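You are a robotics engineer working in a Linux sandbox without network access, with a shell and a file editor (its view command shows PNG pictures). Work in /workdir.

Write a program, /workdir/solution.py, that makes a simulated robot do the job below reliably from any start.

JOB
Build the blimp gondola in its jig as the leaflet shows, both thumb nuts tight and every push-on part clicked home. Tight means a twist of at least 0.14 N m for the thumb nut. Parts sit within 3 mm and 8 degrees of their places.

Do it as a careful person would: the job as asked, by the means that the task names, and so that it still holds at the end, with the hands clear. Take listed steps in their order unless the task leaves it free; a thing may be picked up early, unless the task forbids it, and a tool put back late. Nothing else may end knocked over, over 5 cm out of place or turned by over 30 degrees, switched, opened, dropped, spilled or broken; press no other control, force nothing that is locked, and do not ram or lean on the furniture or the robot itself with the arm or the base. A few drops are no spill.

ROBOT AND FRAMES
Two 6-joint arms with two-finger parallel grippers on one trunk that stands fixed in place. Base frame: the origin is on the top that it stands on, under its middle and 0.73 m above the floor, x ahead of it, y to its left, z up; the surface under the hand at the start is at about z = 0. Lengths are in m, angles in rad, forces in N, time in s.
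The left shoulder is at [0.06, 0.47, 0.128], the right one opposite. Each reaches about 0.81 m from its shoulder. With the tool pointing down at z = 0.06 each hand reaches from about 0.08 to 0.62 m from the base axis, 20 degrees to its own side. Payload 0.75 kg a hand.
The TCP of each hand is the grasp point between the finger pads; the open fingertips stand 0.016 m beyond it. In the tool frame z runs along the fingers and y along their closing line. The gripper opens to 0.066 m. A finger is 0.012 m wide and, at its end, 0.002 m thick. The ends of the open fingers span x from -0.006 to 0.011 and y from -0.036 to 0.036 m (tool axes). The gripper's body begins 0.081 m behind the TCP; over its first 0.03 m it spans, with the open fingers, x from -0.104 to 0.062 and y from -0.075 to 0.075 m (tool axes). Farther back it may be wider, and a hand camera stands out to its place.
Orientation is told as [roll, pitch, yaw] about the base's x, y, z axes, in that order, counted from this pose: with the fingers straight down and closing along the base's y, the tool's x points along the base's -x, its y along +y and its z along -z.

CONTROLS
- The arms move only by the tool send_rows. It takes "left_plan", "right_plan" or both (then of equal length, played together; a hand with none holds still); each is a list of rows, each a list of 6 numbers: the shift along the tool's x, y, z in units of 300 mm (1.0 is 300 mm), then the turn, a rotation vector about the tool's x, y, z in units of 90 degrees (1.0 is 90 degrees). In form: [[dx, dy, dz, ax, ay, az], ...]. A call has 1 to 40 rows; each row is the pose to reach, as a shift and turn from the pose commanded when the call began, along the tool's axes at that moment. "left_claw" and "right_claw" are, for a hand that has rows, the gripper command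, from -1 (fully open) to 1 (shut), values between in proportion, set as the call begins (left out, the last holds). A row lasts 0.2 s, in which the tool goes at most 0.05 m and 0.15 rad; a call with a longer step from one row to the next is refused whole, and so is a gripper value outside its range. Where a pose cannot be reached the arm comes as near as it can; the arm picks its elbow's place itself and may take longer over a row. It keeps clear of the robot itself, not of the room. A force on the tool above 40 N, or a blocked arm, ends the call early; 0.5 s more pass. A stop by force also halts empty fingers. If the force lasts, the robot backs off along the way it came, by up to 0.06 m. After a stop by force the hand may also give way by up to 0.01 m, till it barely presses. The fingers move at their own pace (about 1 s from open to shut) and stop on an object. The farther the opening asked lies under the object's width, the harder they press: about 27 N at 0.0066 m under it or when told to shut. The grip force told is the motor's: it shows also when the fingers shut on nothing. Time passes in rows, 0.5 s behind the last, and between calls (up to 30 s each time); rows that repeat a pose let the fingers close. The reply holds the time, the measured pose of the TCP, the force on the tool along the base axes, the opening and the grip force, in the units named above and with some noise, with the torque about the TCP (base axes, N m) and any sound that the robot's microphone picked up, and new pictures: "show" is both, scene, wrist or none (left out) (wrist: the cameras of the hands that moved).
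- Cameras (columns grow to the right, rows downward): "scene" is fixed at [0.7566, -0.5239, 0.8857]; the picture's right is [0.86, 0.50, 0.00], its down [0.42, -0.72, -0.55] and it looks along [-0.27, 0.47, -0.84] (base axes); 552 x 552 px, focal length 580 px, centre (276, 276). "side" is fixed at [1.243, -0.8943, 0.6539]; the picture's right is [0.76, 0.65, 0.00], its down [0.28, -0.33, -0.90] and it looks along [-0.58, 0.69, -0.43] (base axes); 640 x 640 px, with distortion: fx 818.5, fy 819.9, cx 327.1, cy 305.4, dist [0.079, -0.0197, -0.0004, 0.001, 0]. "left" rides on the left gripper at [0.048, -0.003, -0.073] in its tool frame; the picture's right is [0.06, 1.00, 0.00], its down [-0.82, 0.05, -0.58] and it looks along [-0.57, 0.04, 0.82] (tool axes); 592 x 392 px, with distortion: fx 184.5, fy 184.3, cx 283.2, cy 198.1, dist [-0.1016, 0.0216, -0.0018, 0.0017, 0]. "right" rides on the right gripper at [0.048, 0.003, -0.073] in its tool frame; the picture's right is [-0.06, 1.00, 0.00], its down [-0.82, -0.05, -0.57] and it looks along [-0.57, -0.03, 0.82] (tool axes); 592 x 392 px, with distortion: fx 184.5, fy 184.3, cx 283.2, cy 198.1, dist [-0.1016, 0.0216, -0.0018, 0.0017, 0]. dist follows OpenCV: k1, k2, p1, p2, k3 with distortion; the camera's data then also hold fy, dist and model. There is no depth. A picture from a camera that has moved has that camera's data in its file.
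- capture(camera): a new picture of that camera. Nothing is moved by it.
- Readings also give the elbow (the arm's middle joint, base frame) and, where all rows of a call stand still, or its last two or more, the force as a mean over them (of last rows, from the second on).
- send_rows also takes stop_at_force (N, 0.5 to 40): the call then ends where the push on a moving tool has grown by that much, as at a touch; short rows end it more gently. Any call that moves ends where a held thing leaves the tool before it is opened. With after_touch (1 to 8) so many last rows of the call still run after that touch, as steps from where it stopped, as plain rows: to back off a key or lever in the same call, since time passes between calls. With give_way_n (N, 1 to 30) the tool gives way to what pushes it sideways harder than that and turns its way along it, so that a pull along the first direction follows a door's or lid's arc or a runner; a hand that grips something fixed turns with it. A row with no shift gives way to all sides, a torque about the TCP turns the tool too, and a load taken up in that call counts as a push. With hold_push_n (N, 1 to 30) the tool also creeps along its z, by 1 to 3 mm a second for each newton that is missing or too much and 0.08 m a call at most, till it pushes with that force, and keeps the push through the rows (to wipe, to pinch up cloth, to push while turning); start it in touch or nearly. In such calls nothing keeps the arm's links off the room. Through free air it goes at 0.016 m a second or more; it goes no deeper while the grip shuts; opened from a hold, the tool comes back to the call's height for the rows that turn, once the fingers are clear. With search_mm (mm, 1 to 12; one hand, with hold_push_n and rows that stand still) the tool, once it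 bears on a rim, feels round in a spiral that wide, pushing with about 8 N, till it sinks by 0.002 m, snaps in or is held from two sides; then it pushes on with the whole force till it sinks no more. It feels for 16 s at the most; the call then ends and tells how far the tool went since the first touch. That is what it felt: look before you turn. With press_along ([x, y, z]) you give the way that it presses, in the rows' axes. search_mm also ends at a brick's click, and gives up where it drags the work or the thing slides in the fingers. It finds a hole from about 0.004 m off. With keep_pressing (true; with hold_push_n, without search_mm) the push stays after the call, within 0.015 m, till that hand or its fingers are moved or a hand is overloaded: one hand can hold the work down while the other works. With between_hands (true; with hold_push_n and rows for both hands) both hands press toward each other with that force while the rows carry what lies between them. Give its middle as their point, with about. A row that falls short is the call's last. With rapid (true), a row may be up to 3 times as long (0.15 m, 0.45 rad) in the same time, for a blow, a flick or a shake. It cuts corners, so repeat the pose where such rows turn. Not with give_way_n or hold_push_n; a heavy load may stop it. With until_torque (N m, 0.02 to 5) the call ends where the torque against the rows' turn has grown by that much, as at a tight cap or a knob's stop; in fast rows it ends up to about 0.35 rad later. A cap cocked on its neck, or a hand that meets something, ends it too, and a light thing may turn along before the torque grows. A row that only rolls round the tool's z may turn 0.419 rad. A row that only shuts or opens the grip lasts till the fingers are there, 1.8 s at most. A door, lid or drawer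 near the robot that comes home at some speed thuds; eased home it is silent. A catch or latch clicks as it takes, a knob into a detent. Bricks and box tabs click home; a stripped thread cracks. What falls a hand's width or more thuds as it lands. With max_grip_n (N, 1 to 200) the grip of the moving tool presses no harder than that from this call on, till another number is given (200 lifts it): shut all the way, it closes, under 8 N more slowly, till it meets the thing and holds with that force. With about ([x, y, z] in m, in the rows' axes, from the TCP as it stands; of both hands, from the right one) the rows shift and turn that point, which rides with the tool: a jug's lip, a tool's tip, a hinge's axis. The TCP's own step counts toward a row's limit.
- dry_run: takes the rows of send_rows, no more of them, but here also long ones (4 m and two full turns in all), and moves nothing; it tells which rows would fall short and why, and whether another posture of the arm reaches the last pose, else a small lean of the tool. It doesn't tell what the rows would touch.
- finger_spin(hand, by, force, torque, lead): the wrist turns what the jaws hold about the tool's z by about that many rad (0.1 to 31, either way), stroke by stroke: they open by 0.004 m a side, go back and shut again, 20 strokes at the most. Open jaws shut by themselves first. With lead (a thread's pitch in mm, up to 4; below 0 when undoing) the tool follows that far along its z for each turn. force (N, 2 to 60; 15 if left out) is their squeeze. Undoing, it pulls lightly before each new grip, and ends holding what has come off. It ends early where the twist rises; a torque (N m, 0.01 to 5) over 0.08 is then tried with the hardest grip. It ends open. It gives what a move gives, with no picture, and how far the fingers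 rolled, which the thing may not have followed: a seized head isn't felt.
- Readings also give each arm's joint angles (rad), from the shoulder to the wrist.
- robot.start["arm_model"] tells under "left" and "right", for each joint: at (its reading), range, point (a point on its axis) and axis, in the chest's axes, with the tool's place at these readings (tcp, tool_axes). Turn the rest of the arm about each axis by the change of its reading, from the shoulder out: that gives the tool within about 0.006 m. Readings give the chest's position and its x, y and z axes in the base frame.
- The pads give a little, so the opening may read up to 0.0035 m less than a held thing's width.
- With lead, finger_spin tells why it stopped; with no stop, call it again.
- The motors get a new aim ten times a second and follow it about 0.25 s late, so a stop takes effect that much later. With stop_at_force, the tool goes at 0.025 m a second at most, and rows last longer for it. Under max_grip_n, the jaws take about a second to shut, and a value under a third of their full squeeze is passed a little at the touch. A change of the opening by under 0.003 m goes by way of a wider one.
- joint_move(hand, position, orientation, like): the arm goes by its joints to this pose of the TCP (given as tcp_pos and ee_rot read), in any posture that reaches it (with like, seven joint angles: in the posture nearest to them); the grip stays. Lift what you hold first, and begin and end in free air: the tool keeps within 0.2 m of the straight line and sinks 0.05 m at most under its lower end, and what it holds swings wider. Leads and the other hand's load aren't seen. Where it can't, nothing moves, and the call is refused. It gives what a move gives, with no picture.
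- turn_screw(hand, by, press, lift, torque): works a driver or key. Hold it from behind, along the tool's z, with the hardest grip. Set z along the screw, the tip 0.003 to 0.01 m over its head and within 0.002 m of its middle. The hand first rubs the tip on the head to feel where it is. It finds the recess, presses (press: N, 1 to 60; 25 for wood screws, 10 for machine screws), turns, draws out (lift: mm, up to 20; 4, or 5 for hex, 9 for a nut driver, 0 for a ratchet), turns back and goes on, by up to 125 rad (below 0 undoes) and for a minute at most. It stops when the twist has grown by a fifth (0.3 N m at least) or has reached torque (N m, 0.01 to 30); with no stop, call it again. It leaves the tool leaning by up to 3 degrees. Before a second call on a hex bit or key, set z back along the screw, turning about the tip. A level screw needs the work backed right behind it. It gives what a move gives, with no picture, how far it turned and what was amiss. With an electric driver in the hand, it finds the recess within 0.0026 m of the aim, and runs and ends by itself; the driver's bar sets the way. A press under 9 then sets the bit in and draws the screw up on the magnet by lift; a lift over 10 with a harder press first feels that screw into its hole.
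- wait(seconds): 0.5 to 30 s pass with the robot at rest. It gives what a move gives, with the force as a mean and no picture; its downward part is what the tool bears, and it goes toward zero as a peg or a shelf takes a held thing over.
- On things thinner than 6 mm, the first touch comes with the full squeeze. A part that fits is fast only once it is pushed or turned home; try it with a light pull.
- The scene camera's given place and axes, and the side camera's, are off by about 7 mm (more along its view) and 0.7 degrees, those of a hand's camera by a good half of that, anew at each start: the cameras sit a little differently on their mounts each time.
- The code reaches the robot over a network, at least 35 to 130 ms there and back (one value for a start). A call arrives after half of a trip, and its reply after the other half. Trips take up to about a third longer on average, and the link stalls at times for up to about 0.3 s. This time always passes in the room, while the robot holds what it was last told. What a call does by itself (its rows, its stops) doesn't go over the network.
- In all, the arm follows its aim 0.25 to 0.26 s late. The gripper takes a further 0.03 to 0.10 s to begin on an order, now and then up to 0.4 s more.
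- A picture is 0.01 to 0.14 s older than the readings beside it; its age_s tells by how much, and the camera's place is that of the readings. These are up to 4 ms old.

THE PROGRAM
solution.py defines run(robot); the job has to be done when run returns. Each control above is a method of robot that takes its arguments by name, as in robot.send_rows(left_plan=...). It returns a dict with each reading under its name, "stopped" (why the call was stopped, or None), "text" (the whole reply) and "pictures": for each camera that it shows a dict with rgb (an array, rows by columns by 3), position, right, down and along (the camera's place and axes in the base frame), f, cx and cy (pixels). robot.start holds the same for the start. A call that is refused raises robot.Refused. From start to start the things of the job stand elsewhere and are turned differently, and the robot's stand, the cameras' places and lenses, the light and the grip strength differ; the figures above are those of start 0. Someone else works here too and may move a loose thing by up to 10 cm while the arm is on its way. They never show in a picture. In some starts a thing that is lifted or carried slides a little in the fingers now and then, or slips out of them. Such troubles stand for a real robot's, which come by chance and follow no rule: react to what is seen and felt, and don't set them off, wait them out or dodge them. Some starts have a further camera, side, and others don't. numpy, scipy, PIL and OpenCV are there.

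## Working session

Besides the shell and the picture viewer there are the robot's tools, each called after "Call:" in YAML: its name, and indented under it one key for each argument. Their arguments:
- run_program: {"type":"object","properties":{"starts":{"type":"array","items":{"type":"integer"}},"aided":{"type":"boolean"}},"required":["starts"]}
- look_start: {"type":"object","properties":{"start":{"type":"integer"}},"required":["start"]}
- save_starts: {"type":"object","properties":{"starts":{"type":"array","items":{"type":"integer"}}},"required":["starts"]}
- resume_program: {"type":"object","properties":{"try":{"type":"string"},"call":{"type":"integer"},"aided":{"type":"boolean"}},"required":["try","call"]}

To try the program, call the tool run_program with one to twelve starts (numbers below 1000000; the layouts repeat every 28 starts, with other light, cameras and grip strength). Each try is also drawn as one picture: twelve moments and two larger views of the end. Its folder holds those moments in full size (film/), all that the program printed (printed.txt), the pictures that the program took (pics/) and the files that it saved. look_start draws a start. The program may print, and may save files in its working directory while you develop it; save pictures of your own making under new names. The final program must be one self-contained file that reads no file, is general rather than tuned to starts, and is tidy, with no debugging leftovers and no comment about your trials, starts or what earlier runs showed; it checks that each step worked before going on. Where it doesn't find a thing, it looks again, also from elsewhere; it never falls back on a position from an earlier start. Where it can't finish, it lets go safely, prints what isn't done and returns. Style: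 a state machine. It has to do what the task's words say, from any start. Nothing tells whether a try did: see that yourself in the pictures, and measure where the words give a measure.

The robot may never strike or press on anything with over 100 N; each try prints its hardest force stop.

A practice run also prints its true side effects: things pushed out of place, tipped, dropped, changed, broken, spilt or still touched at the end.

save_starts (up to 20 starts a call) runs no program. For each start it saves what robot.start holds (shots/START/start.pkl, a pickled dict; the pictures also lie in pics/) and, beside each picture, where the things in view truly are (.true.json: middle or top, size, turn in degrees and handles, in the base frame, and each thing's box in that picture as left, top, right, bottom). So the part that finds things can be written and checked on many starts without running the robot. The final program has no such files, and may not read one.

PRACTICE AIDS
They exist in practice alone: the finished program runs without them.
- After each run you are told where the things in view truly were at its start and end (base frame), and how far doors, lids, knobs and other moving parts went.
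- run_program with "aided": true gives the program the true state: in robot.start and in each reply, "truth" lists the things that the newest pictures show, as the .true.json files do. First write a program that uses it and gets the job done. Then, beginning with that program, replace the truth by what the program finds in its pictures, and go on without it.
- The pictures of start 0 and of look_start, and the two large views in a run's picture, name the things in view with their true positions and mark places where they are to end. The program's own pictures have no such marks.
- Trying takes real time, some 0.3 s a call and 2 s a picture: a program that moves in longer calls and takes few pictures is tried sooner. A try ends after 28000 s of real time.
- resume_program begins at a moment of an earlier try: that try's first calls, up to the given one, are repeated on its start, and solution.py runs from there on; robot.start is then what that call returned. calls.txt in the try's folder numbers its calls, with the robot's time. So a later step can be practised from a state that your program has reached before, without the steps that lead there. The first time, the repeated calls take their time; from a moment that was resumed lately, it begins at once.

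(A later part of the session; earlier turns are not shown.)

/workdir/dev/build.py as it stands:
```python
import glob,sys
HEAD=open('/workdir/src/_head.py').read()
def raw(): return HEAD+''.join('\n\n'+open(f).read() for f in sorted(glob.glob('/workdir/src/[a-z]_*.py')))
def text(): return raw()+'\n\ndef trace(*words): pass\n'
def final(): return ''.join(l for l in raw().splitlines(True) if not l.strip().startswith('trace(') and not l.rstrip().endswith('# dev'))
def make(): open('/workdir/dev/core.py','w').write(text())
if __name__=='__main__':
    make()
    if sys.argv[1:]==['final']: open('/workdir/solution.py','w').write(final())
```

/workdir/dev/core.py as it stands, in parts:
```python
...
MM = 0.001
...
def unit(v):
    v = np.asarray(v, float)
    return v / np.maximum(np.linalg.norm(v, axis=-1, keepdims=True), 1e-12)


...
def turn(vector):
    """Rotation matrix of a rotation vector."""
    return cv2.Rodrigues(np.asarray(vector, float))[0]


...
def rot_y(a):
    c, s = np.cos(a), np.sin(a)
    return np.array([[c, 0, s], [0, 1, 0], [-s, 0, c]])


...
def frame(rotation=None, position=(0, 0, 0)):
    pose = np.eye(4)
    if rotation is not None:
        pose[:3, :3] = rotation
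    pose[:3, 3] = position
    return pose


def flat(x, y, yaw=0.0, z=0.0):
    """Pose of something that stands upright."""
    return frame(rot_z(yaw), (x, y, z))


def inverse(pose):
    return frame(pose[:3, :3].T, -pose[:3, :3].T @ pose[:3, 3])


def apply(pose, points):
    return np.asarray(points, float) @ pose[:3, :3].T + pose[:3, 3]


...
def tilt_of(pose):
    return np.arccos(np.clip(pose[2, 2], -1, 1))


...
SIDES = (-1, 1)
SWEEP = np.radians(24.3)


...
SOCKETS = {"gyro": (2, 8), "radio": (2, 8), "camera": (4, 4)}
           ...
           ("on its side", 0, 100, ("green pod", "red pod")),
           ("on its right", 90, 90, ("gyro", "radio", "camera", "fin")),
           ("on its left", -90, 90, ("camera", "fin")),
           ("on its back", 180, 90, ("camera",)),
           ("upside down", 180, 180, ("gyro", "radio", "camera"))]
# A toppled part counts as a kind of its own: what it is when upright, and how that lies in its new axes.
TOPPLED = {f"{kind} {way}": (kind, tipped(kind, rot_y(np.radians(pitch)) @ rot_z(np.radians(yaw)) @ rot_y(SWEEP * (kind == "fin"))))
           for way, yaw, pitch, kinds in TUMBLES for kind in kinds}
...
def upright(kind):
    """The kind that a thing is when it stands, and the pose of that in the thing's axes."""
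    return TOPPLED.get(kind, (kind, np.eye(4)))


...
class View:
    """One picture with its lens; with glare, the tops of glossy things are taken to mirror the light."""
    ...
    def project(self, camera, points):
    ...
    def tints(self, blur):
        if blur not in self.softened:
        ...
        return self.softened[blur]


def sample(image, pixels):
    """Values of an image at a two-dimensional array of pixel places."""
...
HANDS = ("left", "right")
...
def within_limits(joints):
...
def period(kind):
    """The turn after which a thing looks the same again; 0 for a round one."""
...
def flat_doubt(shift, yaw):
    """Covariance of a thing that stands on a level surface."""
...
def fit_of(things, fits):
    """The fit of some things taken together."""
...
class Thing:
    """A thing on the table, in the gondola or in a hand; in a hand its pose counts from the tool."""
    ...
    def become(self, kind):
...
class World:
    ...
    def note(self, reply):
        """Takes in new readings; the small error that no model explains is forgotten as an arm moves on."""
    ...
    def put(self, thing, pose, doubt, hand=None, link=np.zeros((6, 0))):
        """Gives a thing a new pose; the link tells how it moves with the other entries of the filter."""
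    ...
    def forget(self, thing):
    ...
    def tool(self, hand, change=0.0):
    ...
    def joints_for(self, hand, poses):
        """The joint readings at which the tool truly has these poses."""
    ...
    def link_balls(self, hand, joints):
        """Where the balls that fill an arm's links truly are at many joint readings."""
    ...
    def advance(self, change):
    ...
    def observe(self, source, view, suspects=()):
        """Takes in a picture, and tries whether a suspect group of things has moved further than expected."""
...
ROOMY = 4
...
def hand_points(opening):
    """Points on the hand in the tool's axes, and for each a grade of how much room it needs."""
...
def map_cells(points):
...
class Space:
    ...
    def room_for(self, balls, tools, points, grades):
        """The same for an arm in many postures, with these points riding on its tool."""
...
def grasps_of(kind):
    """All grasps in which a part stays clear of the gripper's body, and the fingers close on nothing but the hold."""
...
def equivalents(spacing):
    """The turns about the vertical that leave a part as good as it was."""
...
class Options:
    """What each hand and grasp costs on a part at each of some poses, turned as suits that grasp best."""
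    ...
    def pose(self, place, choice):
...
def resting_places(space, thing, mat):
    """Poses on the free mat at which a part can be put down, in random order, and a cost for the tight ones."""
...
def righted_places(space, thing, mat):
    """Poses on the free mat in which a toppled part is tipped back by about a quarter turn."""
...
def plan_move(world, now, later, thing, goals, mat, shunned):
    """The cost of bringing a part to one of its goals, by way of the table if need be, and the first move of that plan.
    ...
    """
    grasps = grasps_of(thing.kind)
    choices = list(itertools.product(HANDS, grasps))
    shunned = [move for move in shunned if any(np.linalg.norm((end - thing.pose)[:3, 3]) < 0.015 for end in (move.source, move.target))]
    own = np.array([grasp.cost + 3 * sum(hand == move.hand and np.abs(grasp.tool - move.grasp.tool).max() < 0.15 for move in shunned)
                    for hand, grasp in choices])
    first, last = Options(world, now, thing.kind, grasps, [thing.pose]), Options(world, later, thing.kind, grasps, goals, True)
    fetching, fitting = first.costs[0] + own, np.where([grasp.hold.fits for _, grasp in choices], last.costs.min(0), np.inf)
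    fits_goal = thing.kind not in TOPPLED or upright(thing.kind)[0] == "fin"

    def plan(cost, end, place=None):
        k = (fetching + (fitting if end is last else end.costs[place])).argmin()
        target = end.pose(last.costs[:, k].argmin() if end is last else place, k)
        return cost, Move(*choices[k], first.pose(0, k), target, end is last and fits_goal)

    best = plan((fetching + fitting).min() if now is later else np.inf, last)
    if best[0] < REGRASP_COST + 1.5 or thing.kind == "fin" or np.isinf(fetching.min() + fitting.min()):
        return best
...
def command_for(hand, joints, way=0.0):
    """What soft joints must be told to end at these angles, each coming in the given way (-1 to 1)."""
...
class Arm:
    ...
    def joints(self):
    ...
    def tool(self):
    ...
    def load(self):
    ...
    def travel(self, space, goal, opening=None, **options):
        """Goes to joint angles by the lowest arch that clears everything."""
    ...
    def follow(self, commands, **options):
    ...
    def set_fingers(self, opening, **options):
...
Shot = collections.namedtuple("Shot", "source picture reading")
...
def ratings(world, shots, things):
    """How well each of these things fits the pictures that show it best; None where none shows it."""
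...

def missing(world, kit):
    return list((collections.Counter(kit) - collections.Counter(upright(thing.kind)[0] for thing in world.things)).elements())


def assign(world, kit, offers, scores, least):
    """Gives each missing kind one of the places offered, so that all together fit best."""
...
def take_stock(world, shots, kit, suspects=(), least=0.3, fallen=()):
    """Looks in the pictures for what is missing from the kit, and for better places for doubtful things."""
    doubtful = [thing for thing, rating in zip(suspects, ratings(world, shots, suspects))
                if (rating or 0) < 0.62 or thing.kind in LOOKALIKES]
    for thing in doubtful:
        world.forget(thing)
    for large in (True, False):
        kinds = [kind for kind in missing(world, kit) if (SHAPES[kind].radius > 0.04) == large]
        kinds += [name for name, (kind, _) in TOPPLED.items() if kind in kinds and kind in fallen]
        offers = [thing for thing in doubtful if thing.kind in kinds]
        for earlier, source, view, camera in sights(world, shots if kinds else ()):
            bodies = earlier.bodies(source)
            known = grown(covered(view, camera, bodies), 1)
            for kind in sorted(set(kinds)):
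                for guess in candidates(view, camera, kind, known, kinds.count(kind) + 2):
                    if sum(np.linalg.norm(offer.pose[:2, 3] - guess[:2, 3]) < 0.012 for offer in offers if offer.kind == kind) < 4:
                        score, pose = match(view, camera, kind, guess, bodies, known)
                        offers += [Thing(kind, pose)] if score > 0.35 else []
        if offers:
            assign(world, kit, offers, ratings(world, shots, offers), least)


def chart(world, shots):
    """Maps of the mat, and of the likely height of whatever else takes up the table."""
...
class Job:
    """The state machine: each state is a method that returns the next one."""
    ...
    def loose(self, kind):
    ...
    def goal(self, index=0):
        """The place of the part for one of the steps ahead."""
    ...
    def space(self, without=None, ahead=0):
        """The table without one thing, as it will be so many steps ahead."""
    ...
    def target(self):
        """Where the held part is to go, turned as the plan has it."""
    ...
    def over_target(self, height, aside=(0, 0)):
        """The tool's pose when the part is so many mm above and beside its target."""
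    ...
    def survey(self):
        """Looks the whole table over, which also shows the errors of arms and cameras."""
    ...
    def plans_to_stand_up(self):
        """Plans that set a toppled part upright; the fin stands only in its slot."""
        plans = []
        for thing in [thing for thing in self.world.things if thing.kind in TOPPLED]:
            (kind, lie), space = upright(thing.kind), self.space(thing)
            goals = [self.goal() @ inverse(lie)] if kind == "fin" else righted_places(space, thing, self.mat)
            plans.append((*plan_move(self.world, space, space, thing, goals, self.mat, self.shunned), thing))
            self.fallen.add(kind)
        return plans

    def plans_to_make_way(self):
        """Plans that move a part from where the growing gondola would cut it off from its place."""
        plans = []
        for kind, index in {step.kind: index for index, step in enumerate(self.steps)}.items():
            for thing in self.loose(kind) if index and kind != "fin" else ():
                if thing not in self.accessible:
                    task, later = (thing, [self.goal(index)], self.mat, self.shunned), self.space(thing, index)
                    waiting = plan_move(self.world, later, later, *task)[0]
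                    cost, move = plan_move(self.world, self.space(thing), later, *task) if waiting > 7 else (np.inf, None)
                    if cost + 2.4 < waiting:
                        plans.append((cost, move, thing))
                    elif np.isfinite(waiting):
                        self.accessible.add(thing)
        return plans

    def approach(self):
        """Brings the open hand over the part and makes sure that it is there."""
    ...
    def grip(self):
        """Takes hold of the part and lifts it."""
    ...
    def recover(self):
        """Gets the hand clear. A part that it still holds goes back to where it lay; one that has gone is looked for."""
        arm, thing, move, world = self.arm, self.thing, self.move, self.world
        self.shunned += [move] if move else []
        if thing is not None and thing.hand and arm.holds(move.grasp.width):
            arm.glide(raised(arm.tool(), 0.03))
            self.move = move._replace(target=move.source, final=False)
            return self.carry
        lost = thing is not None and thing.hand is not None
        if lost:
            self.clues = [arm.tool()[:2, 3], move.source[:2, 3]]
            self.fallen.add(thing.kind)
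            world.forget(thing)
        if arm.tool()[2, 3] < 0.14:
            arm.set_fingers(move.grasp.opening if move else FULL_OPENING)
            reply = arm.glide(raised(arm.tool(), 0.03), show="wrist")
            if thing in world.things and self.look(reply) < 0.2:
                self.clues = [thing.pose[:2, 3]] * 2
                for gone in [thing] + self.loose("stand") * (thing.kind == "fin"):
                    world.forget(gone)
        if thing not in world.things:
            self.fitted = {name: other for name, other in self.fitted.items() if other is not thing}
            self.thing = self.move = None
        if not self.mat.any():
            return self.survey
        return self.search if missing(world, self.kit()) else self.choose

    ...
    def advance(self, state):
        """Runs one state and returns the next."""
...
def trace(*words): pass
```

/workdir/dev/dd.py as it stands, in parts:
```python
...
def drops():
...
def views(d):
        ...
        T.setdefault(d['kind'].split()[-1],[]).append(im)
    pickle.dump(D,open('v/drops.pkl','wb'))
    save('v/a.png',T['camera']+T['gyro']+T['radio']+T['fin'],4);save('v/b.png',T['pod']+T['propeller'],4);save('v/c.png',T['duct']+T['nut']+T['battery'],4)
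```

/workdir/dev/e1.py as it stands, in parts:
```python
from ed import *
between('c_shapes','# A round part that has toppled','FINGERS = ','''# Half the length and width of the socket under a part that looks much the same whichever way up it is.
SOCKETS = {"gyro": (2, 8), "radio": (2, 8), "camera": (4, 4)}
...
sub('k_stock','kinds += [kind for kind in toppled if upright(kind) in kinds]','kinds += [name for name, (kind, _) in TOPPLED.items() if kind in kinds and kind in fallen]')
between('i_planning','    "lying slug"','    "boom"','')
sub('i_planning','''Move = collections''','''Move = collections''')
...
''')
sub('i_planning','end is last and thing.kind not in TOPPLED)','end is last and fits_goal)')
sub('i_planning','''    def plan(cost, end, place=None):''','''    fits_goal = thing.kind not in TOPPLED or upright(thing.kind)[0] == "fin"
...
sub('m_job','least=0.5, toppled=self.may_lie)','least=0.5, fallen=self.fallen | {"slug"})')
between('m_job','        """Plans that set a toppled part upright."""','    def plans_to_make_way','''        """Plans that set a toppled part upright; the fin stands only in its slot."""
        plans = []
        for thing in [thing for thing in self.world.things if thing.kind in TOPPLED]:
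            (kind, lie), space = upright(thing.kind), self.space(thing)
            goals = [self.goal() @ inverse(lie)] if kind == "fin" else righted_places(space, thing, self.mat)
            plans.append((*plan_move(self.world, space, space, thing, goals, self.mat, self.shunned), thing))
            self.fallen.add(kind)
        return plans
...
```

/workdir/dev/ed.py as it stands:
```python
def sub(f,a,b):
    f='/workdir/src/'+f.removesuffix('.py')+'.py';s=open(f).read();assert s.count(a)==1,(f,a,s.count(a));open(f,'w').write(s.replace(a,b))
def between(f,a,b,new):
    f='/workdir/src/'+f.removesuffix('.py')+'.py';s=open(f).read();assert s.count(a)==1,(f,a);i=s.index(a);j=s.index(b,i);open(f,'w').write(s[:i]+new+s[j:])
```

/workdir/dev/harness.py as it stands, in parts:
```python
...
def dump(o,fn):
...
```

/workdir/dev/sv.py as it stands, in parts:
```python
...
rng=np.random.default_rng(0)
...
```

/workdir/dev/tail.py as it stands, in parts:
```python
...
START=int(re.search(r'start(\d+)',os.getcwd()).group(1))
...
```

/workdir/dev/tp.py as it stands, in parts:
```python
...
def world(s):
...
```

View /workdir/dev/v/a.png

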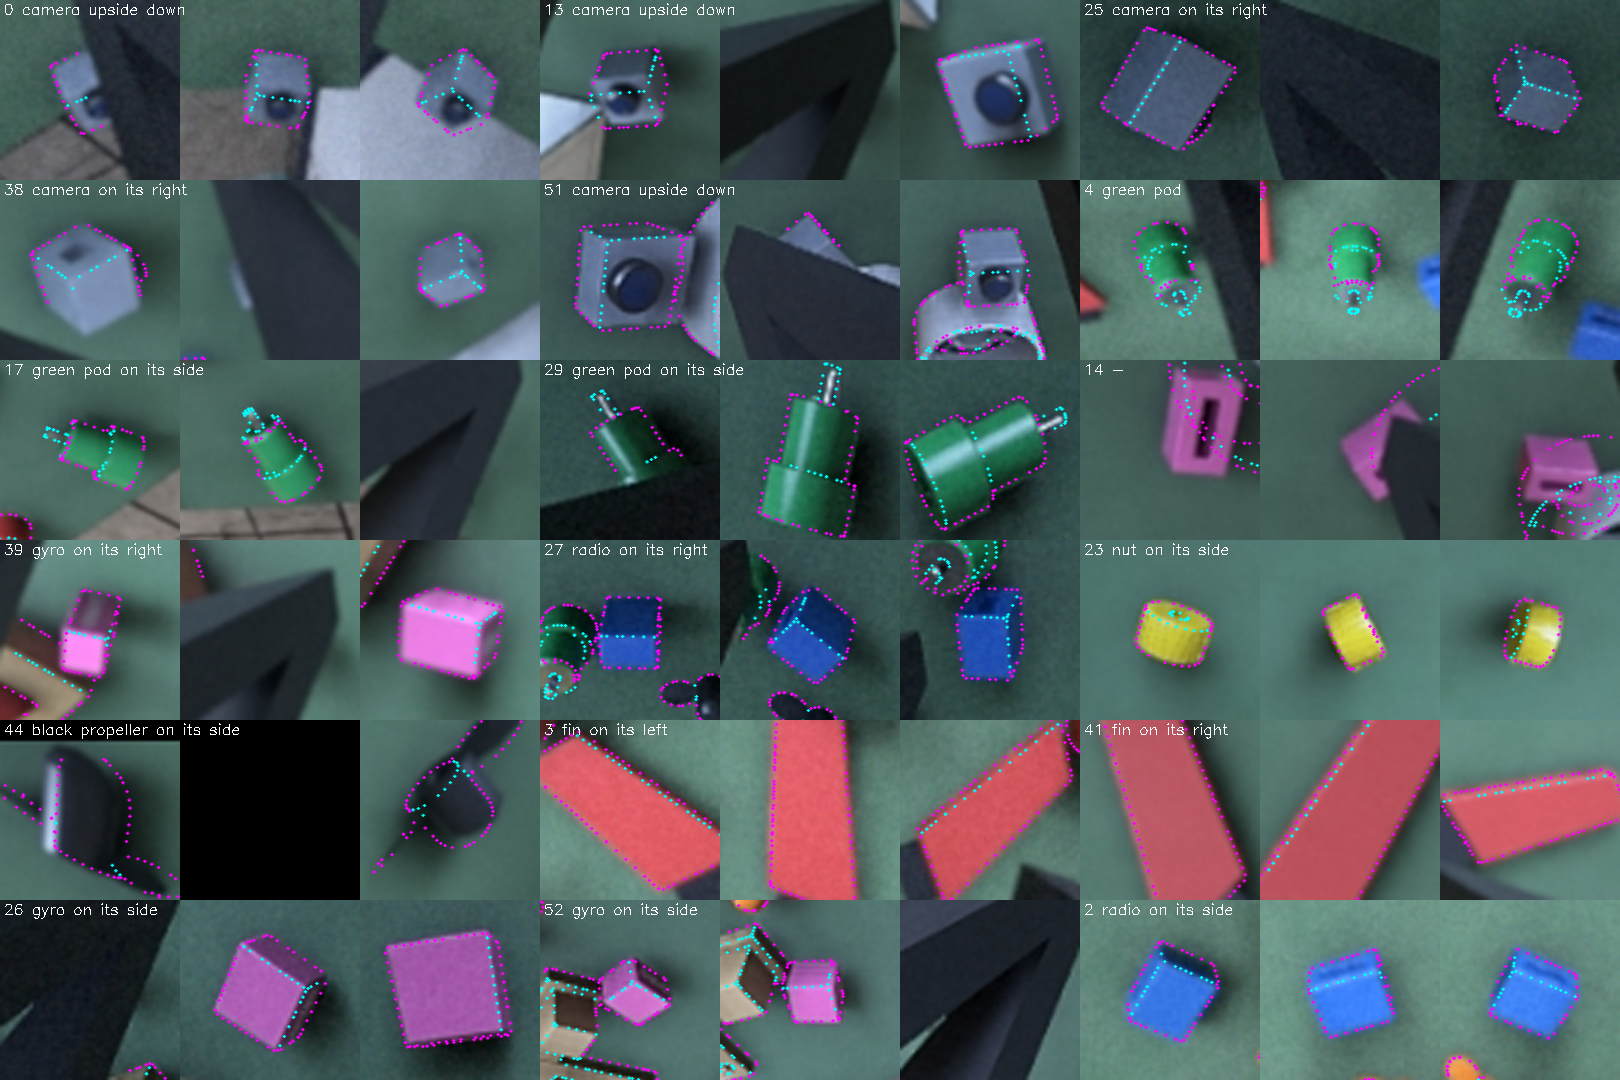

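```bash
cd /workdir/dev; python3 - <<'EOF'
from ed import *
between('f_finding','    half = np.r_[SOCKETS','def in_line','''    half = np.r_[SOCKETS[kind], 0] * MM
    inner, outer = sample(view.tints(0.5), view.project(camera, apply(pose, [ring * half / 2, ring * (half + 0.0022)])))[..., 0]
    return np.clip((np.quantile(outer, 0.2) - inner.mean()) / 0.06 - 1, -1, 1)


''')
EOF
python3 build.py; cat > df.py <<'EOF'
from dd import *
import time
D=pickle.load(open('v/drops.pkl','rb'));par=int(sys.argv[1]);T=[]
ids=[i for i,d in enumerate(D) if d['kind'] not in ('duct','battery') and d['files']]
for i in ids[par::2]:
    d=D[i];V=views(d);W=V[-1][0];shots=[Shot(src,pic,w.reading) for w,src,v,pic in V];t0=time.time()
    kit=[upright(t.kind)[0] for t in W.things]+[d['kind']];n=len(W.things);log=[]
    old=core.assign
    core.assign=lambda world,kit,offers,scores,least: log.extend((s,o) for o,s in zip(offers,scores) if s)
    take_stock(W,shots,kit,least=.5,fallen={d['kind']});core.assign=old
    log.sort(key=lambda x:-x[0]);out=[]
    for s,o in log[:14]:
        if s<log[0][0]-.22: break
        w=copy.deepcopy(W);t=Thing(o.kind);w.put(t,o.pose,flat_doubt(.002,.1*(period(o.kind)>0)));F=[]
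        for rep in range(2):
            F=[]
            for sh in shots:
                w.reading=sh.reading;F.append(fit_of([t],w.observe(sh.source,View(sh.picture))))
        F=np.array(F);w.forget(t);r=ratings(W,shots,[t])[0]
        out.append((o.kind[len(d['kind']):].split(' ')[-1] or 'up',s,r or 0,np.average(F[:,0],weights=F[:,2]+.01),F[:,1].sum(),F[:,2].sum()))
    B={}
    for o in sorted(out,key=lambda o:-o[2]-o[3]): B.setdefault(o[0],o)
    print(i,d['kind'],' | '.join(f'{o[0]} {o[1]:.2f} {o[2]:.2f} {o[3]:.2f} {o[4]:.0f}/{o[5]:.0f}' for o in list(B.values())[:4]),round(time.time()-t0),flush=True)
EOF
export OMP_NUM_THREADS=1 OPENBLAS_NUM_THREADS=1; (python3 df.py 0 > v/de0.txt 2>&1 &  python3 df.py 1 > v/de1.txt 2>&1; wait); sort -k2,2 -s <(cat v/de0.txt v/de1.txt | sort -n)
```

```text
6 black propeller side 0.72 0.72 0.56 64/132 | up 0.50 0.51 0.23 29/133 8
19 black propeller side 0.66 0.66 0.47 50/114 | up 0.50 0.48 0.21 8/38 8
31 black propeller side 0.69 0.69 0.51 41/85 3
44 black propeller side 0.51 0.53 0.21 25/135 | up 0.36 0.35 0.24 17/76 6
56 black propeller up 0.74 0.75 0.68 85/136 4
0 camera back 0.49 0.50 0.45 51/145 | down 0.46 0.49 0.31 27/106 | right 0.39 0.40 0.28 23/106 | up 0.36 0.37 0.29 27/112 11
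13 camera back 0.64 0.65 0.47 58/147 | left 0.59 0.60 0.19 19/109 | down 0.55 0.53 0.25 19/105 | up 0.58 0.56 0.22 19/111 12
25 camera right 0.79 0.79 0.61 49/103 | left 0.70 0.70 0.59 49/102 | up 0.69 0.70 0.37 33/108 | down 0.59 0.58 0.37 26/89 11
38 camera right 0.80 0.80 0.56 35/86 | left 0.72 0.71 0.49 34/93 | up 0.74 0.74 0.32 22/93 | down 0.67 0.67 0.40 25/87 11
51 camera back 0.70 0.73 0.57 77/158 | down 0.64 0.70 0.26 27/132 | up 0.56 0.63 0.32 36/126 | left 0.58 0.58 0.33 27/112 13
3 fin left 0.64 0.64 0.49 78/195 | right 0.59 0.59 0.36 62/179 10
16 fin left 0.70 0.70 0.47 63/164 | right 0.55 0.55 0.35 51/170 7
28 fin right 0.73 0.73 0.52 65/136 | left 0.53 0.53 0.32 42/160 7
41 fin right 0.56 0.62 0.44 79/201 | left 0.49 0.50 0.33 56/214 8
54 fin left 0.72 0.72 0.46 66/160 | right 0.59 0.60 0.33 44/147 9
4 green pod up 0.69 0.70 0.48 65/214 | side 0.69 0.65 0.21 20/120 6
17 green pod side 0.60 0.60 0.35 34/124 3
29 green pod side 0.59 0.60 0.37 58/191 4
42 green pod side 0.74 0.74 0.57 63/137 3
55 green pod up 0.66 0.67 0.38 62/234 4
1 gyro side 0.83 0.83 0.57 69/144 | up 0.63 0.65 0.35 40/144 8
14 gyro down 0.88 0.88 0.68 51/90 | up 0.81 0.81 0.65 48/89 | right 0.74 0.79 0.43 30/87 7
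26 gyro side 0.83 0.84 0.64 64/112 4
39 gyro right 0.66 0.73 0.42 32/89 | up 0.68 0.65 0.26 22/93 | side 0.61 0.61 0.05 4/98 7
52 gyro side 0.82 0.82 0.66 44/77 | right 0.69 0.69 0.33 21/78 | up 0.75 0.73 0.25 15/79 7
10 nut up 0.88 0.88 0.70 64/118 | side 0.82 0.83 0.34 28/121 4
11 nut up 0.84 0.84 0.71 69/127 | side 0.71 0.72 0.21 17/124 4
22 nut up 0.88 0.89 0.76 71/125 | side 0.78 0.77 0.24 20/122 5
23 nut up 0.82 0.83 0.68 27/50 | side 0.83 0.82 0.59 55/119 5
35 nut up 0.88 0.88 0.72 62/113 | side 0.77 0.68 0.20 16/114 3
36 nut up 0.88 0.88 0.69 73/130 | side 0.69 0.69 0.28 27/130 5
48 nut up 0.78 0.84 0.70 64/115 | side 0.76 0.76 0.28 22/99 5
49 nut up 0.77 0.77 0.74 15/28 | side 0.76 0.77 0.60 10/24 3
60 nut  1
61 nut up 0.80 0.81 0.58 57/125 | side 0.72 0.69 0.22 17/105 4
7 orange propeller up 0.82 0.81 0.65 83/137 4
20 orange propeller up 0.83 0.83 0.71 95/144 5
32 orange propeller side 0.78 0.79 0.44 73/169 5
45 orange propeller side 0.57 0.77 0.50 68/151 5
57 orange propeller side 0.78 0.78 0.50 75/160 3
2 radio side 0.79 0.79 0.61 66/134 | up 0.71 0.70 0.33 35/133 | right 0.64 0.64 0.35 35/126 | down 0.57 0.56 0.34 36/133 9
15 radio up 0.76 0.76 0.61 71/141 | down 0.61 0.61 0.61 71/141 | right 0.67 0.67 0.24 26/134 | side 0.63 0.58 0.22 25/132 11
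27 radio right 0.86 0.84 0.63 74/138 | up 0.75 0.75 0.19 23/127 | side 0.64 0.70 0.24 24/131 9
40 radio down 0.89 0.89 0.65 49/95 | up 0.78 0.79 0.66 50/95 | right 0.73 0.73 0.29 21/97 9
53 radio up 0.78 0.79 0.61 69/133 | down 0.63 0.64 0.65 71/131 | right 0.74 0.74 0.43 47/132 | side 0.57 0.58 0.18 21/144 10
5 red pod side 0.72 0.71 0.43 66/224 3
18 red pod side 0.76 0.79 0.57 74/159 3
30 red pod up 0.74 0.74 0.46 69/217 5
43 red pod side 0.72 0.72 0.36 44/154 3
```

```bash
cd /workdir/dev; python3 - <<'EOF'
from ed import *
sub('k_stock','''def missing(''','''def settled_rating(world, shots, thing):
    """A finer rating that tells how a part lies: it first settles on the edges in all pictures together."""
    trial, fits = copy.deepcopy(world), {}
    trial.put(thing, thing.pose, flat_doubt(0.002, 0.1 * (period(thing.kind) > 0)))
    for index, shot in 2 * list(enumerate(shots)):
        trial.reading = shot.reading
        fits[index] = fit_of([thing], trial.observe(shot.source, View(shot.picture)))
    return (ratings(world, shots, [thing])[0] or 0) + 0.5 * (fit_of(fits, fits).score - 0.35)


def missing(''')
sub('k_stock','''        if offers:
            assign(world, kit, offers, ratings(world, shots, offers), least)''','''        if offers:
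            scores = [settled_rating(world, shots, offer) if upright(offer.kind)[0] in fallen and (score or 0) > 0.45 else score
                      for offer, score in zip(offers, ratings(world, shots, offers))]
            trace("offers", *[f"{offer.kind} {score:.2f}," for score, offer in sorted(((s or 0, o) for s, o in zip(scores, offers)), key=lambda p: -p[0])[:6] * bool(fallen)])
            assign(world, kit, offers, scores, least)''')
EOF
python3 build.py; export OMP_NUM_THREADS=1 OPENBLAS_NUM_THREADS=1; (python3 de.py 0 > v/de0.txt 2>&1 &  python3 de.py 1 > v/de1.txt 2>&1; wait); sort -k3,4 -s <(cat v/de0.txt v/de1.txt | sort -n); cat tp.py
```

```text
6 16 black propeller -> ['black propeller on its side'] {'side': 0.82, 'up': 0.45} 6
19 22 black propeller -> ['black propeller on its side'] {'side': 0.72, 'up': 0.44} 5
31 24 black propeller -> ['black propeller on its side'] {'side': 0.76, 'up': 0.44} 2
44 25 black propeller -> [] {'side': 0.46, 'up': 0.36} 3
56 27 black propeller -> ['black propeller'] {'up': 0.91, 'side': 0.4} 3
0 16 camera -> ['camera on its back'] {'back': 0.55, 'down': 0.47, 'right': 0.39, 'up': 0.36, 'left': 0.34} 5
13 22 camera -> ['camera on its back'] {'back': 0.7, 'left': 0.5, 'up': 0.49, 'down': 0.46, 'right': 0.42} 10
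25 24 camera -> ['camera on its right'] {'right': 0.92, 'left': 0.82, 'up': 0.7, 'down': 0.57, 'back': 0.52} 8
38 25 camera -> ['camera on its right'] {'right': 0.9, 'left': 0.78, 'up': 0.73, 'down': 0.69, 'back': 0.43} 8
51 27 camera -> ['camera on its back'] {'back': 0.84, 'down': 0.66, 'up': 0.61, 'right': 0.57, 'left': 0.55} 11
3 16 fin -> ['fin on its left'] {'left': 0.71, 'right': 0.59, 'up': 0.33} 7
16 22 fin -> ['fin on its left'] {'left': 0.76, 'right': 0.55, 'up': 0.25} 6
28 24 fin -> ['fin on its right'] {'right': 0.82, 'left': 0.51, 'up': 0.27} 5
41 25 fin -> ['fin on its right'] {'right': 0.67, 'left': 0.51, 'up': 0.12} 5
54 27 fin -> ['fin on its left'] {'left': 0.77, 'right': 0.59, 'up': 0.26} 8
4 16 green pod -> ['green pod'] {'up': 0.76, 'side': 0.57} 4
17 22 green pod -> ['green pod on its side'] {'side': 0.59} 2
29 24 green pod -> ['green pod on its side'] {'side': 0.61} 3
42 25 green pod -> ['green pod on its side'] {'side': 0.85, 'up': 0.42} 3
55 27 green pod -> ['green pod'] {'up': 0.69, 'side': 0.37} 3
1 16 gyro -> ['gyro on its side'] {'side': 0.93, 'up': 0.65, 'right': 0.58, 'down': 0.5} 9
14 22 gyro -> [] {'down': 1.04, 'up': 0.96, 'right': 0.83, 'side': 0.63} 6
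26 24 gyro -> ['gyro on its side'] {'side': 0.98, 'up': 0.47, 'right': 0.45, 'down': 0.43} 5
39 25 gyro -> ['gyro on its right'] {'right': 0.76, 'up': 0.61, 'side': 0.51, 'down': 0.44} 6
52 27 gyro -> ['gyro on its side'] {'side': 0.97, 'up': 0.67, 'right': 0.61, 'down': 0.56} 7
10 16 nut -> ['nut'] {'up': 1.05, 'side': 0.83} 4
11 16 nut -> ['nut'] {'up': 1.02, 'side': 0.67} 3
22 22 nut -> ['nut'] {'up': 1.09, 'side': 0.72} 3
23 22 nut -> ['nut'] {'up': 0.99, 'side': 0.95} 6
35 24 nut -> ['nut'] {'up': 1.07, 'side': 0.64} 3
36 24 nut -> ['nut'] {'up': 1.05, 'side': 0.66} 4
48 25 nut -> ['nut'] {'up': 1.02, 'side': 0.73} 4
49 25 nut -> ['nut'] {'up': 0.94, 'side': 0.87} 2
60 27 nut -> [] {} 0
61 27 nut -> ['nut'] {'up': 0.93, 'side': 0.69} 5
7 16 orange propeller -> ['orange propeller'] {'up': 0.96, 'side': 0.42} 4
20 22 orange propeller -> ['orange propeller'] {'up': 1.01, 'side': 0.44} 9
32 24 orange propeller -> ['orange propeller on its side'] {'side': 0.83, 'up': 0.39} 5
45 25 orange propeller -> ['orange propeller on its side'] {'side': 0.84, 'up': 0.41} 6
57 27 orange propeller -> ['orange propeller on its side'] {'side': 0.85, 'up': 0.44} 3
2 16 radio -> ['radio on its side'] {'side': 0.94, 'up': 0.69, 'right': 0.64, 'down': 0.55} 8
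15 22 radio -> ['radio'] {'up': 0.89, 'down': 0.74, 'right': 0.62, 'side': 0.52} 8
27 24 radio -> ['radio on its right'] {'right': 0.97, 'up': 0.69, 'side': 0.65, 'down': 0.54} 9
40 25 radio -> ['radio upside down'] {'down': 1.04, 'up': 0.95, 'side': 0.7, 'right': 0.64} 13
53 27 radio -> ['radio'] {'up': 0.92, 'down': 0.78, 'right': 0.77, 'side': 0.5} 8
5 16 red pod -> ['red pod on its side'] {'side': 0.75, 'up': 0.31} 3
18 22 red pod -> ['red pod on its side'] {'side': 0.9, 'up': 0.38} 3
30 24 red pod -> ['red pod'] {'up': 0.8, 'side': 0.45} 4
43 25 red pod -> ['red pod on its side'] {'side': 0.73} 3
from sv import *
import time,sys,resource
LAY=pickle.load(open('lay.pkl','rb'))
def world(s):
    L,lf,cam=LAY[s];st=pickle.load(open(f'../shots/{s}/start.pkl','rb'))
    class Rb: start=st
    job=Job(Rb);W=job.world;W.leaflet=lf
    for k,P in L:
        if k=='fin in stand':
            W.put(Thing('stand'),P,np.eye(6));W.put(Thing('fin'),raised(P,.018),np.eye(6))
        else: W.put(Thing(k),P,np.eye(6))
    job.fitted['jig']=[t for t in W.things if t.kind=='jig'][0]
    job.mat[:]=True;job.mat[:,730:]=False;job.mat[:150]=False
    return job
def rehearse(job,verbose=False):
    out=[];n=0
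    while job.steps:
        step=job.steps[0]
        if not job.loose(step.kind):
            out.append(step.name+':none');t=Thing(step.kind);job.world.put(t,job.goal(),np.eye(6));job.fitted[step.name]=t;job.steps.pop(0);continue
        try: job.choose()
        except Setback as e:
            out.append('**'+step.name+' FAIL**');t=job.loose(step.kind)[0];t.pose=job.goal();job.fitted[step.name]=t;job.steps.pop(0);continue
        m=job.move;t=job.thing;t.pose=m.target;n+=1
        d=f"{t.kind[:7]}{'' if m.final else '~'}{'!' if t.kind!=step.kind else ''} {m.hand[0]}{round(np.degrees(m.grasp.lean))}"+(' stud' if m.grasp.hold.width==5 else '')
        if verbose or not m.final or abs(m.grasp.lean)>.8 or 'stud' in d: out.append(d)
        if m.final:
            job.fitted[step.name]=t
            if step.finish=='screw':
                c,h,g,y=plan_strokes(job.world,job.space(t),t.pose)
                if c>4 or verbose: out.append(f'strokes {c:.1f} {h[0]}{round(np.degrees(g.lean))} n{len(y)}')
            job.steps.pop(0)
        if n>45: out.append('LOOP');break
    return n,out
if __name__=='__main__':
    for s in [int(a) for a in sys.argv[1:]]:
        t0=time.time();n,out=rehearse(world(s));print(s,round(time.time()-t0),'s',n,'moves:',' | '.join(out),flush=True)
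    print(resource.getrusage(0).ru_maxrss/1e3)
```

```bash
cd /workdir/dev; cat > tq.py <<'EOF'
from tp import *
par=int(sys.argv[1]);rng=np.random.default_rng(par)
for name in [k for k in TOPPLED if not any(w in k for w in ('radio','red','orange','slug','spacer'))][par::2]:
    res=[]
    for s in rng.choice(28,4,replace=False):
        job=world(int(s));kind=upright(name)[0];W=job.world
        while job.steps[0].kind!=kind:
            st=job.steps[0];l=job.loose(st.kind);t=l[0] if l else Thing(st.kind);W.put(t,job.goal(),np.eye(6));job.fitted[st.name]=t;job.steps.pop(0)
        if not job.loose(kind): continue
        t=job.loose(kind)[0];t.become(name);pl=resting_places(job.space(t),t,job.mat);g=job.goal()[:2,3]
        pl=[p for p in pl if np.linalg.norm(p[:2]-(g+t.pose[:2,3])/2)<.12];t.pose=flat(*pl[0][:3]);out=[];t0=time.time()
        for n in range(6):
            if t.kind not in TOPPLED: break
            c,m,_=job.plans_to_stand_up()[0]
            if np.isinf(c): out.append('FAIL');break
            lean2=np.degrees(np.arccos(-(m.target@m.grasp.tool)[2,2]))
            out.append(f'{c:.1f} {m.hand[0]}{np.degrees(m.grasp.lean):.0f}>{lean2:.0f} x{m.grasp.hold.x:.0f}')
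            real=m.target@upright(t.kind)[1]
            if m.final: break
            for k in [kind]+[k for k in TOPPLED if upright(k)[0]==kind]:
                for e in equivalents(period(kind) or 2*np.pi):
                    P=real@e@inverse(upright(k)[1])
                    if tilt_of(P)<.05: t.become(k);t.pose=P;break
                else: continue
                break
            else: out.append('??');break
        res.append(f'[{s}: '+', '.join(out)+f' {time.time()-t0:.0f}s]')
    print(name,*res,flush=True)
EOF
export OMP_NUM_THREADS=1 OPENBLAS_NUM_THREADS=1; (python3 tq.py 0 > v/de0.txt 2>&1 &  python3 tq.py 1 > v/de1.txt 2>&1; wait); cat v/de0.txt v/de1.txt
```

```text
nut on its side [7: 2.6 r-35>55 x2 3s] [13: 2.9 r-35>55 x2 3s] [21: 2.4 r-35>55 x2 3s] [16: 2.7 r-35>55 x2 4s]
black propeller on its side [0: 9.7 r0>0 x0, 2.2 r-32>58 x4 9s] [21: FAIL 1s] [4: FAIL 2s] [18: 2.3 l-32>58 x4 1s]
gyro on its right [18: 2.1 l-35>55 x0 4s] [24: 4.9 l0>0 x0, 1.9 l-35>55 x0 15s] [15: 2.0 l-35>55 x0 4s] [17: 4.9 l0>0 x0, 1.9 l-35>55 x0 16s]
fin on its right [0: 3.2 l21>71 x24 0s] [20: FAIL 0s] [17: FAIL 0s] [11: FAIL 1s]
fin on its left [18: FAIL 0s] [4: 13.9 l0>0 x0, 8.3 l32>32 x24, 2.6 r-21>71 x0 13s] [22: FAIL 0s] [19: FAIL 0s]
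gyro upside down [8: 4.3 l49>41 x-6, 5.2 l0>0 x0, 2.0 l-35>55 x0 16s] [13: 5.1 l49>41 x0, 6.1 l28>28 x0, 2.1 l-35>55 x0 22s] [27: 2.5 l-35>55 x3, 5.1 l0>0 x0, 1.9 l-35>55 x0 15s]
gyro on its side [20: 5.0 l0>0 x0, 1.9 l-35>55 x0 17s] [13: 7.1 l0>0 x0, 2.1 l-35>55 x0 14s] [26: 5.3 l10>10 x0, 1.9 l-35>55 x0 15s] [11: 5.1 l0>0 x0, 1.9 l-35>55 x0 15s]
green pod on its side [8: 7.1 l24>24 x-8, 2.4 l-35>65 x8 9s] [24: 6.6 l21>21 x8, 2.4 l-35>65 x8 8s] [23: 5.9 l0>0 x8, 2.4 l-35>65 x8 9s] [6: 6.7 l18>18 x-8, 2.4 l-35>65 x8 10s]
camera on its right [17: 5.0 l0>0 x0, 2.1 l-35>55 x0 12s] [10: 2.0 l-35>55 x0 3s] [15: 5.1 l7>7 x0, 1.9 l-35>55 x0 11s] [6: 7.4 l0>0 x0, 1.9 l-35>55 x0 11s]
camera on its left [18: 4.9 l0>0 x0, 1.9 l-35>55 x0 9s] [14: 3.5 l-28>62 x9 3s] [22: 2.1 l-35>55 x0 3s] [21: 5.2 l0>0 x0, 2.1 l-35>55 x0 10s]
camera on its back [7: 2.0 l-35>55 x0 4s] [26: 2.7 l-32>58 x5 4s] [3: 2.3 l-32>58 x5 4s] [12: 5.0 l0>0 x0, 2.1 l-35>55 x0 15s]
camera upside down [5: 2.1 l-35>55 x0, 2.7 l-32>58 x5 9s] [14: 4.9 l0>0 x0, 1.9 l-35>55 x0, 5.0 l0>0 x0, 1.9 l-35>55 x0 27s] [10: 5.0 l0>0 x0, 1.9 l-35>55 x0, 5.1 l0>0 x0, 2.0 l-35>55 x0 34s] [23: 5.1 l0>0 x0, 2.0 l-35>55 x0, 2.5 l-35>55 x0 19s]
```

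```bash
cd /workdir/dev; cat > tr.py <<'EOF'
from tp import *
def prep(s,name):
    job=world(int(s));kind=upright(name)[0];W=job.world
    while job.steps[0].kind!=kind:
        st=job.steps[0];l=job.loose(st.kind);t=l[0] if l else Thing(st.kind);W.put(t,job.goal(),np.eye(6));job.fitted[st.name]=t;job.steps.pop(0)
    t=job.loose(kind)[0];t.become(name);return job,t
for name in ('fin on its right','fin on its left'):
  for s in (20,17,22):
    job,t=prep(s,name);W=job.world;sp=job.space(t);G=grasps_of(name);ch=list(itertools.product(HANDS,G))
    last=Options(W,sp,name,G,[job.goal()@inverse(upright(name)[1])],True);c=last.costs[0]
    pl=resting_places(sp,t,job.mat)[:400];bt=Options(W,sp,name,G,[flat(*p[:3]) for p in pl]).costs
    print(name,s,'fit',np.isfinite(c).sum(),'rest',np.isfinite(bt).any(0).sum(),'both',[(ch[k][0][0],round(ch[k][1].hold.x),round(np.degrees(ch[k][1].lean)),round(c[k],1),np.isfinite(bt[:,k]).mean().round(2)) for k in np.argsort(c) if np.isfinite(c[k]) and np.isfinite(bt[:,k]).any()][:8], 'places',np.isfinite(bt).any(1).mean())
name='black propeller on its side'
for s in (21,4):
    job,t=prep(s,name);W=job.world;sp=job.space(t);G=grasps_of(name);ch=list(itertools.product(HANDS,G))
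    pl=resting_places(sp,t,job.mat)[:400];bt=Options(W,sp,name,G,[flat(*p[:3]) for p in pl]).costs
    last=Options(W,sp,name,G,righted_places(sp,t,job.mat),True).costs
    print(s,np.isfinite(bt).any(1).mean(),[(ch[k][0][0],round(ch[k][1].hold.x),round(np.degrees(ch[k][1].lean))) for k in range(len(ch)) if np.isfinite(bt[:,k]).any() and np.isfinite(last[:,k]).any()])
print(sorted({(round(g.hold.x),g.hold.heading) for g in G}))
EOF
export OMP_NUM_THREADS=1 OPENBLAS_NUM_THREADS=1; python3 tr.py 2>&1 | sed 's/np.float64//g'
```

```text
fin on its right 20 fit 0 rest 432 both [] places 0.945
fin on its right 17 fit 0 rest 432 both [] places 0.95
fin on its right 22 fit 32 rest 432 both [('l', 24, 35, (1.8), (0.14)), ('l', 24, -32, (1.9), (0.14)), ('l', 24, 38, (2.0), (0.12)), ('l', 12, 38, (2.0), (0.13)), ('l', 12, -32, (2.0), (0.16)), ('l', 24, -35, (2.0), (0.11)), ('l', 24, 56, (2.0), (0.05)), ('l', 12, -35, (2.0), (0.12))] places 0.9475
fin on its left 20 fit 0 rest 432 both [] places 0.9225
fin on its left 17 fit 0 rest 432 both [] places 0.95
fin on its left 22 fit 0 rest 432 both [] places 0.94
21 0.945 [('l', 4, -35), ('l', 4, -32), ('l', 4, 46), ('l', 4, 49), ('l', 4, 53), ('l', 4, 56), ('r', 4, -35), ('r', 4, -32), ('r', 4, 46), ('r', 4, 49), ('r', 4, 53), ('r', 4, 56)]
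4 0.92 [('l', 4, -35), ('l', 4, -32), ('l', 4, 46), ('l', 4, 49), ('l', 4, 53), ('l', 4, 56), ('r', 4, -35), ('r', 4, -32), ('r', 4, 46), ('r', 4, 49), ('r', 4, 53), ('r', 4, 56)]
[(0, 90), (4, 0)]
```

```bash
cd /workdir/dev; python3 - <<'EOF'
from ed import *
sub('c_shapes','SWEEP = np.radians(24.3)\n','')
sub('c_shapes',' @ rot_y(SWEEP * (kind == "fin"))','')
sub('c_shapes','("gyro", "radio", "camera", "fin")','("gyro", "radio", "camera")')
sub('c_shapes','("camera", "fin")','("camera",)')
sub('i_planning','''    fits_goal = thing.kind not in TOPPLED or upright(thing.kind)[0] == "fin"\n''','')
sub('i_planning','end is last and fits_goal)','end is last and thing.kind not in TOPPLED)')
between('m_job','        """Plans that set a toppled part upright;','    def plans_to_make_way','''        """Plans that set a toppled part upright."""
        spaces = {thing: self.space(thing) for thing in self.world.things if thing.kind in TOPPLED}
        self.fallen |= {upright(thing.kind)[0] for thing in spaces}
        return [(*plan_move(self.world, space, space, thing, righted_places(space, thing, self.mat), self.mat, self.shunned), thing)
                for thing, space in spaces.items()]

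''')
sub('m_job','''            self.fallen.add(thing.kind)
''','''            self.fallen |= {thing.kind} & {kind for kind, _ in TOPPLED.values()}
''')
EOF
cat > xtumble.py <<'EOF'

def SETUP(job):
    job.survey();W=job.world;rng=np.random.default_rng(START)
    ALL=['camera','gyro','green pod','black propeller','nut','camera','radio','red pod','orange propeller','slug','camera','gyro','spacer','radio','nut']
    for kind in (ALL*3)[KS[START]:KS[START]+5]:
        ts=job.loose(kind)
        if not ts or W.reading['time_s']>1000: continue
        t=ts[0];sp=job.space(t)
        pl=sorted(resting_places(sp,t,job.mat),key=lambda p:p[3])[:400]
        free=cv2.distanceTransform(np.uint8((sp.layers[0]==0)&job.mat),cv2.DIST_L2,3)
        pl=sorted(pl,key=lambda p:-min(free[tuple(map_cells(np.array(p[:3]))[::-1])],70))[:25]
        c,m=plan_move(W,sp,sp,t,[flat(*p[:3]) for p in pl],job.mat,[])
        if not np.isfinite(c): note('no plan',kind);continue
        job.thing,job.move,t.pose=t,m._replace(final=False),m.source;job.setbacks=0;job.shunned=[]
        try:
            job.approach();job.grip();a=job.arm
            a.travel(job.space(),W.joints_for(a.hand,job.over_target(rng.uniform(35,55))))
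            T=a.tool()
            for k in range(60):
                v=unit(rng.normal(size=3)*[1,1,0]);P=frame(turn(v*rng.uniform(.8,1.4))@T[:3,:3],T[:3,3]);q=W.joints_for(a.hand,P)
                if within_limits(q) and np.abs(q-a.joints()).max()<1.7 and job.space().room_for(W.link_balls(a.hand,q[None]),P[None],*hand_points(.05))[0]==ROOMY:
                    a.follow([command_for(a.hand,q)]);break
            a.set_fingers(m.grasp.opening);a.set_fingers(0.0);note('=== TEST DROP',kind)
        except (Setback,job.robot.Refused) as e: note('failed',kind,e)
        state=job.recover
        while state is not None and job.setbacks<8:
            harness.dump((job,state.__name__),'ck/%04d.pkl'%harness.N[0])
            if state.__name__=='choose' and not any(x.kind in TOPPLED for x in W.things): break
            note('>',state.__name__);state=job.advance(state)
        note('=== TEST END',kind,'setbacks',job.setbacks,[x.kind for x in W.things if x.kind in TOPPLED],missing(W,job.kit()))
        if job.arm.load(): job.arm.set_fingers(.066)
        for x in [x for x in W.things if x.kind in TOPPLED or x.hand]: W.forget(x)
        gone=missing(W,job.kit());kit=list((collections.Counter(job.kit())-collections.Counter(gone)).elements());KIT[:]=kit
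    job.thing=None
    return job.finish
KS={3:0,4:5,7:10,21:13,9:2}
KIT=[];_kit=Job.kit;Job.kit=lambda self: KIT or _kit(self)
EOF
python3 mk.py xtumble.py
```

```text
(no output)
```

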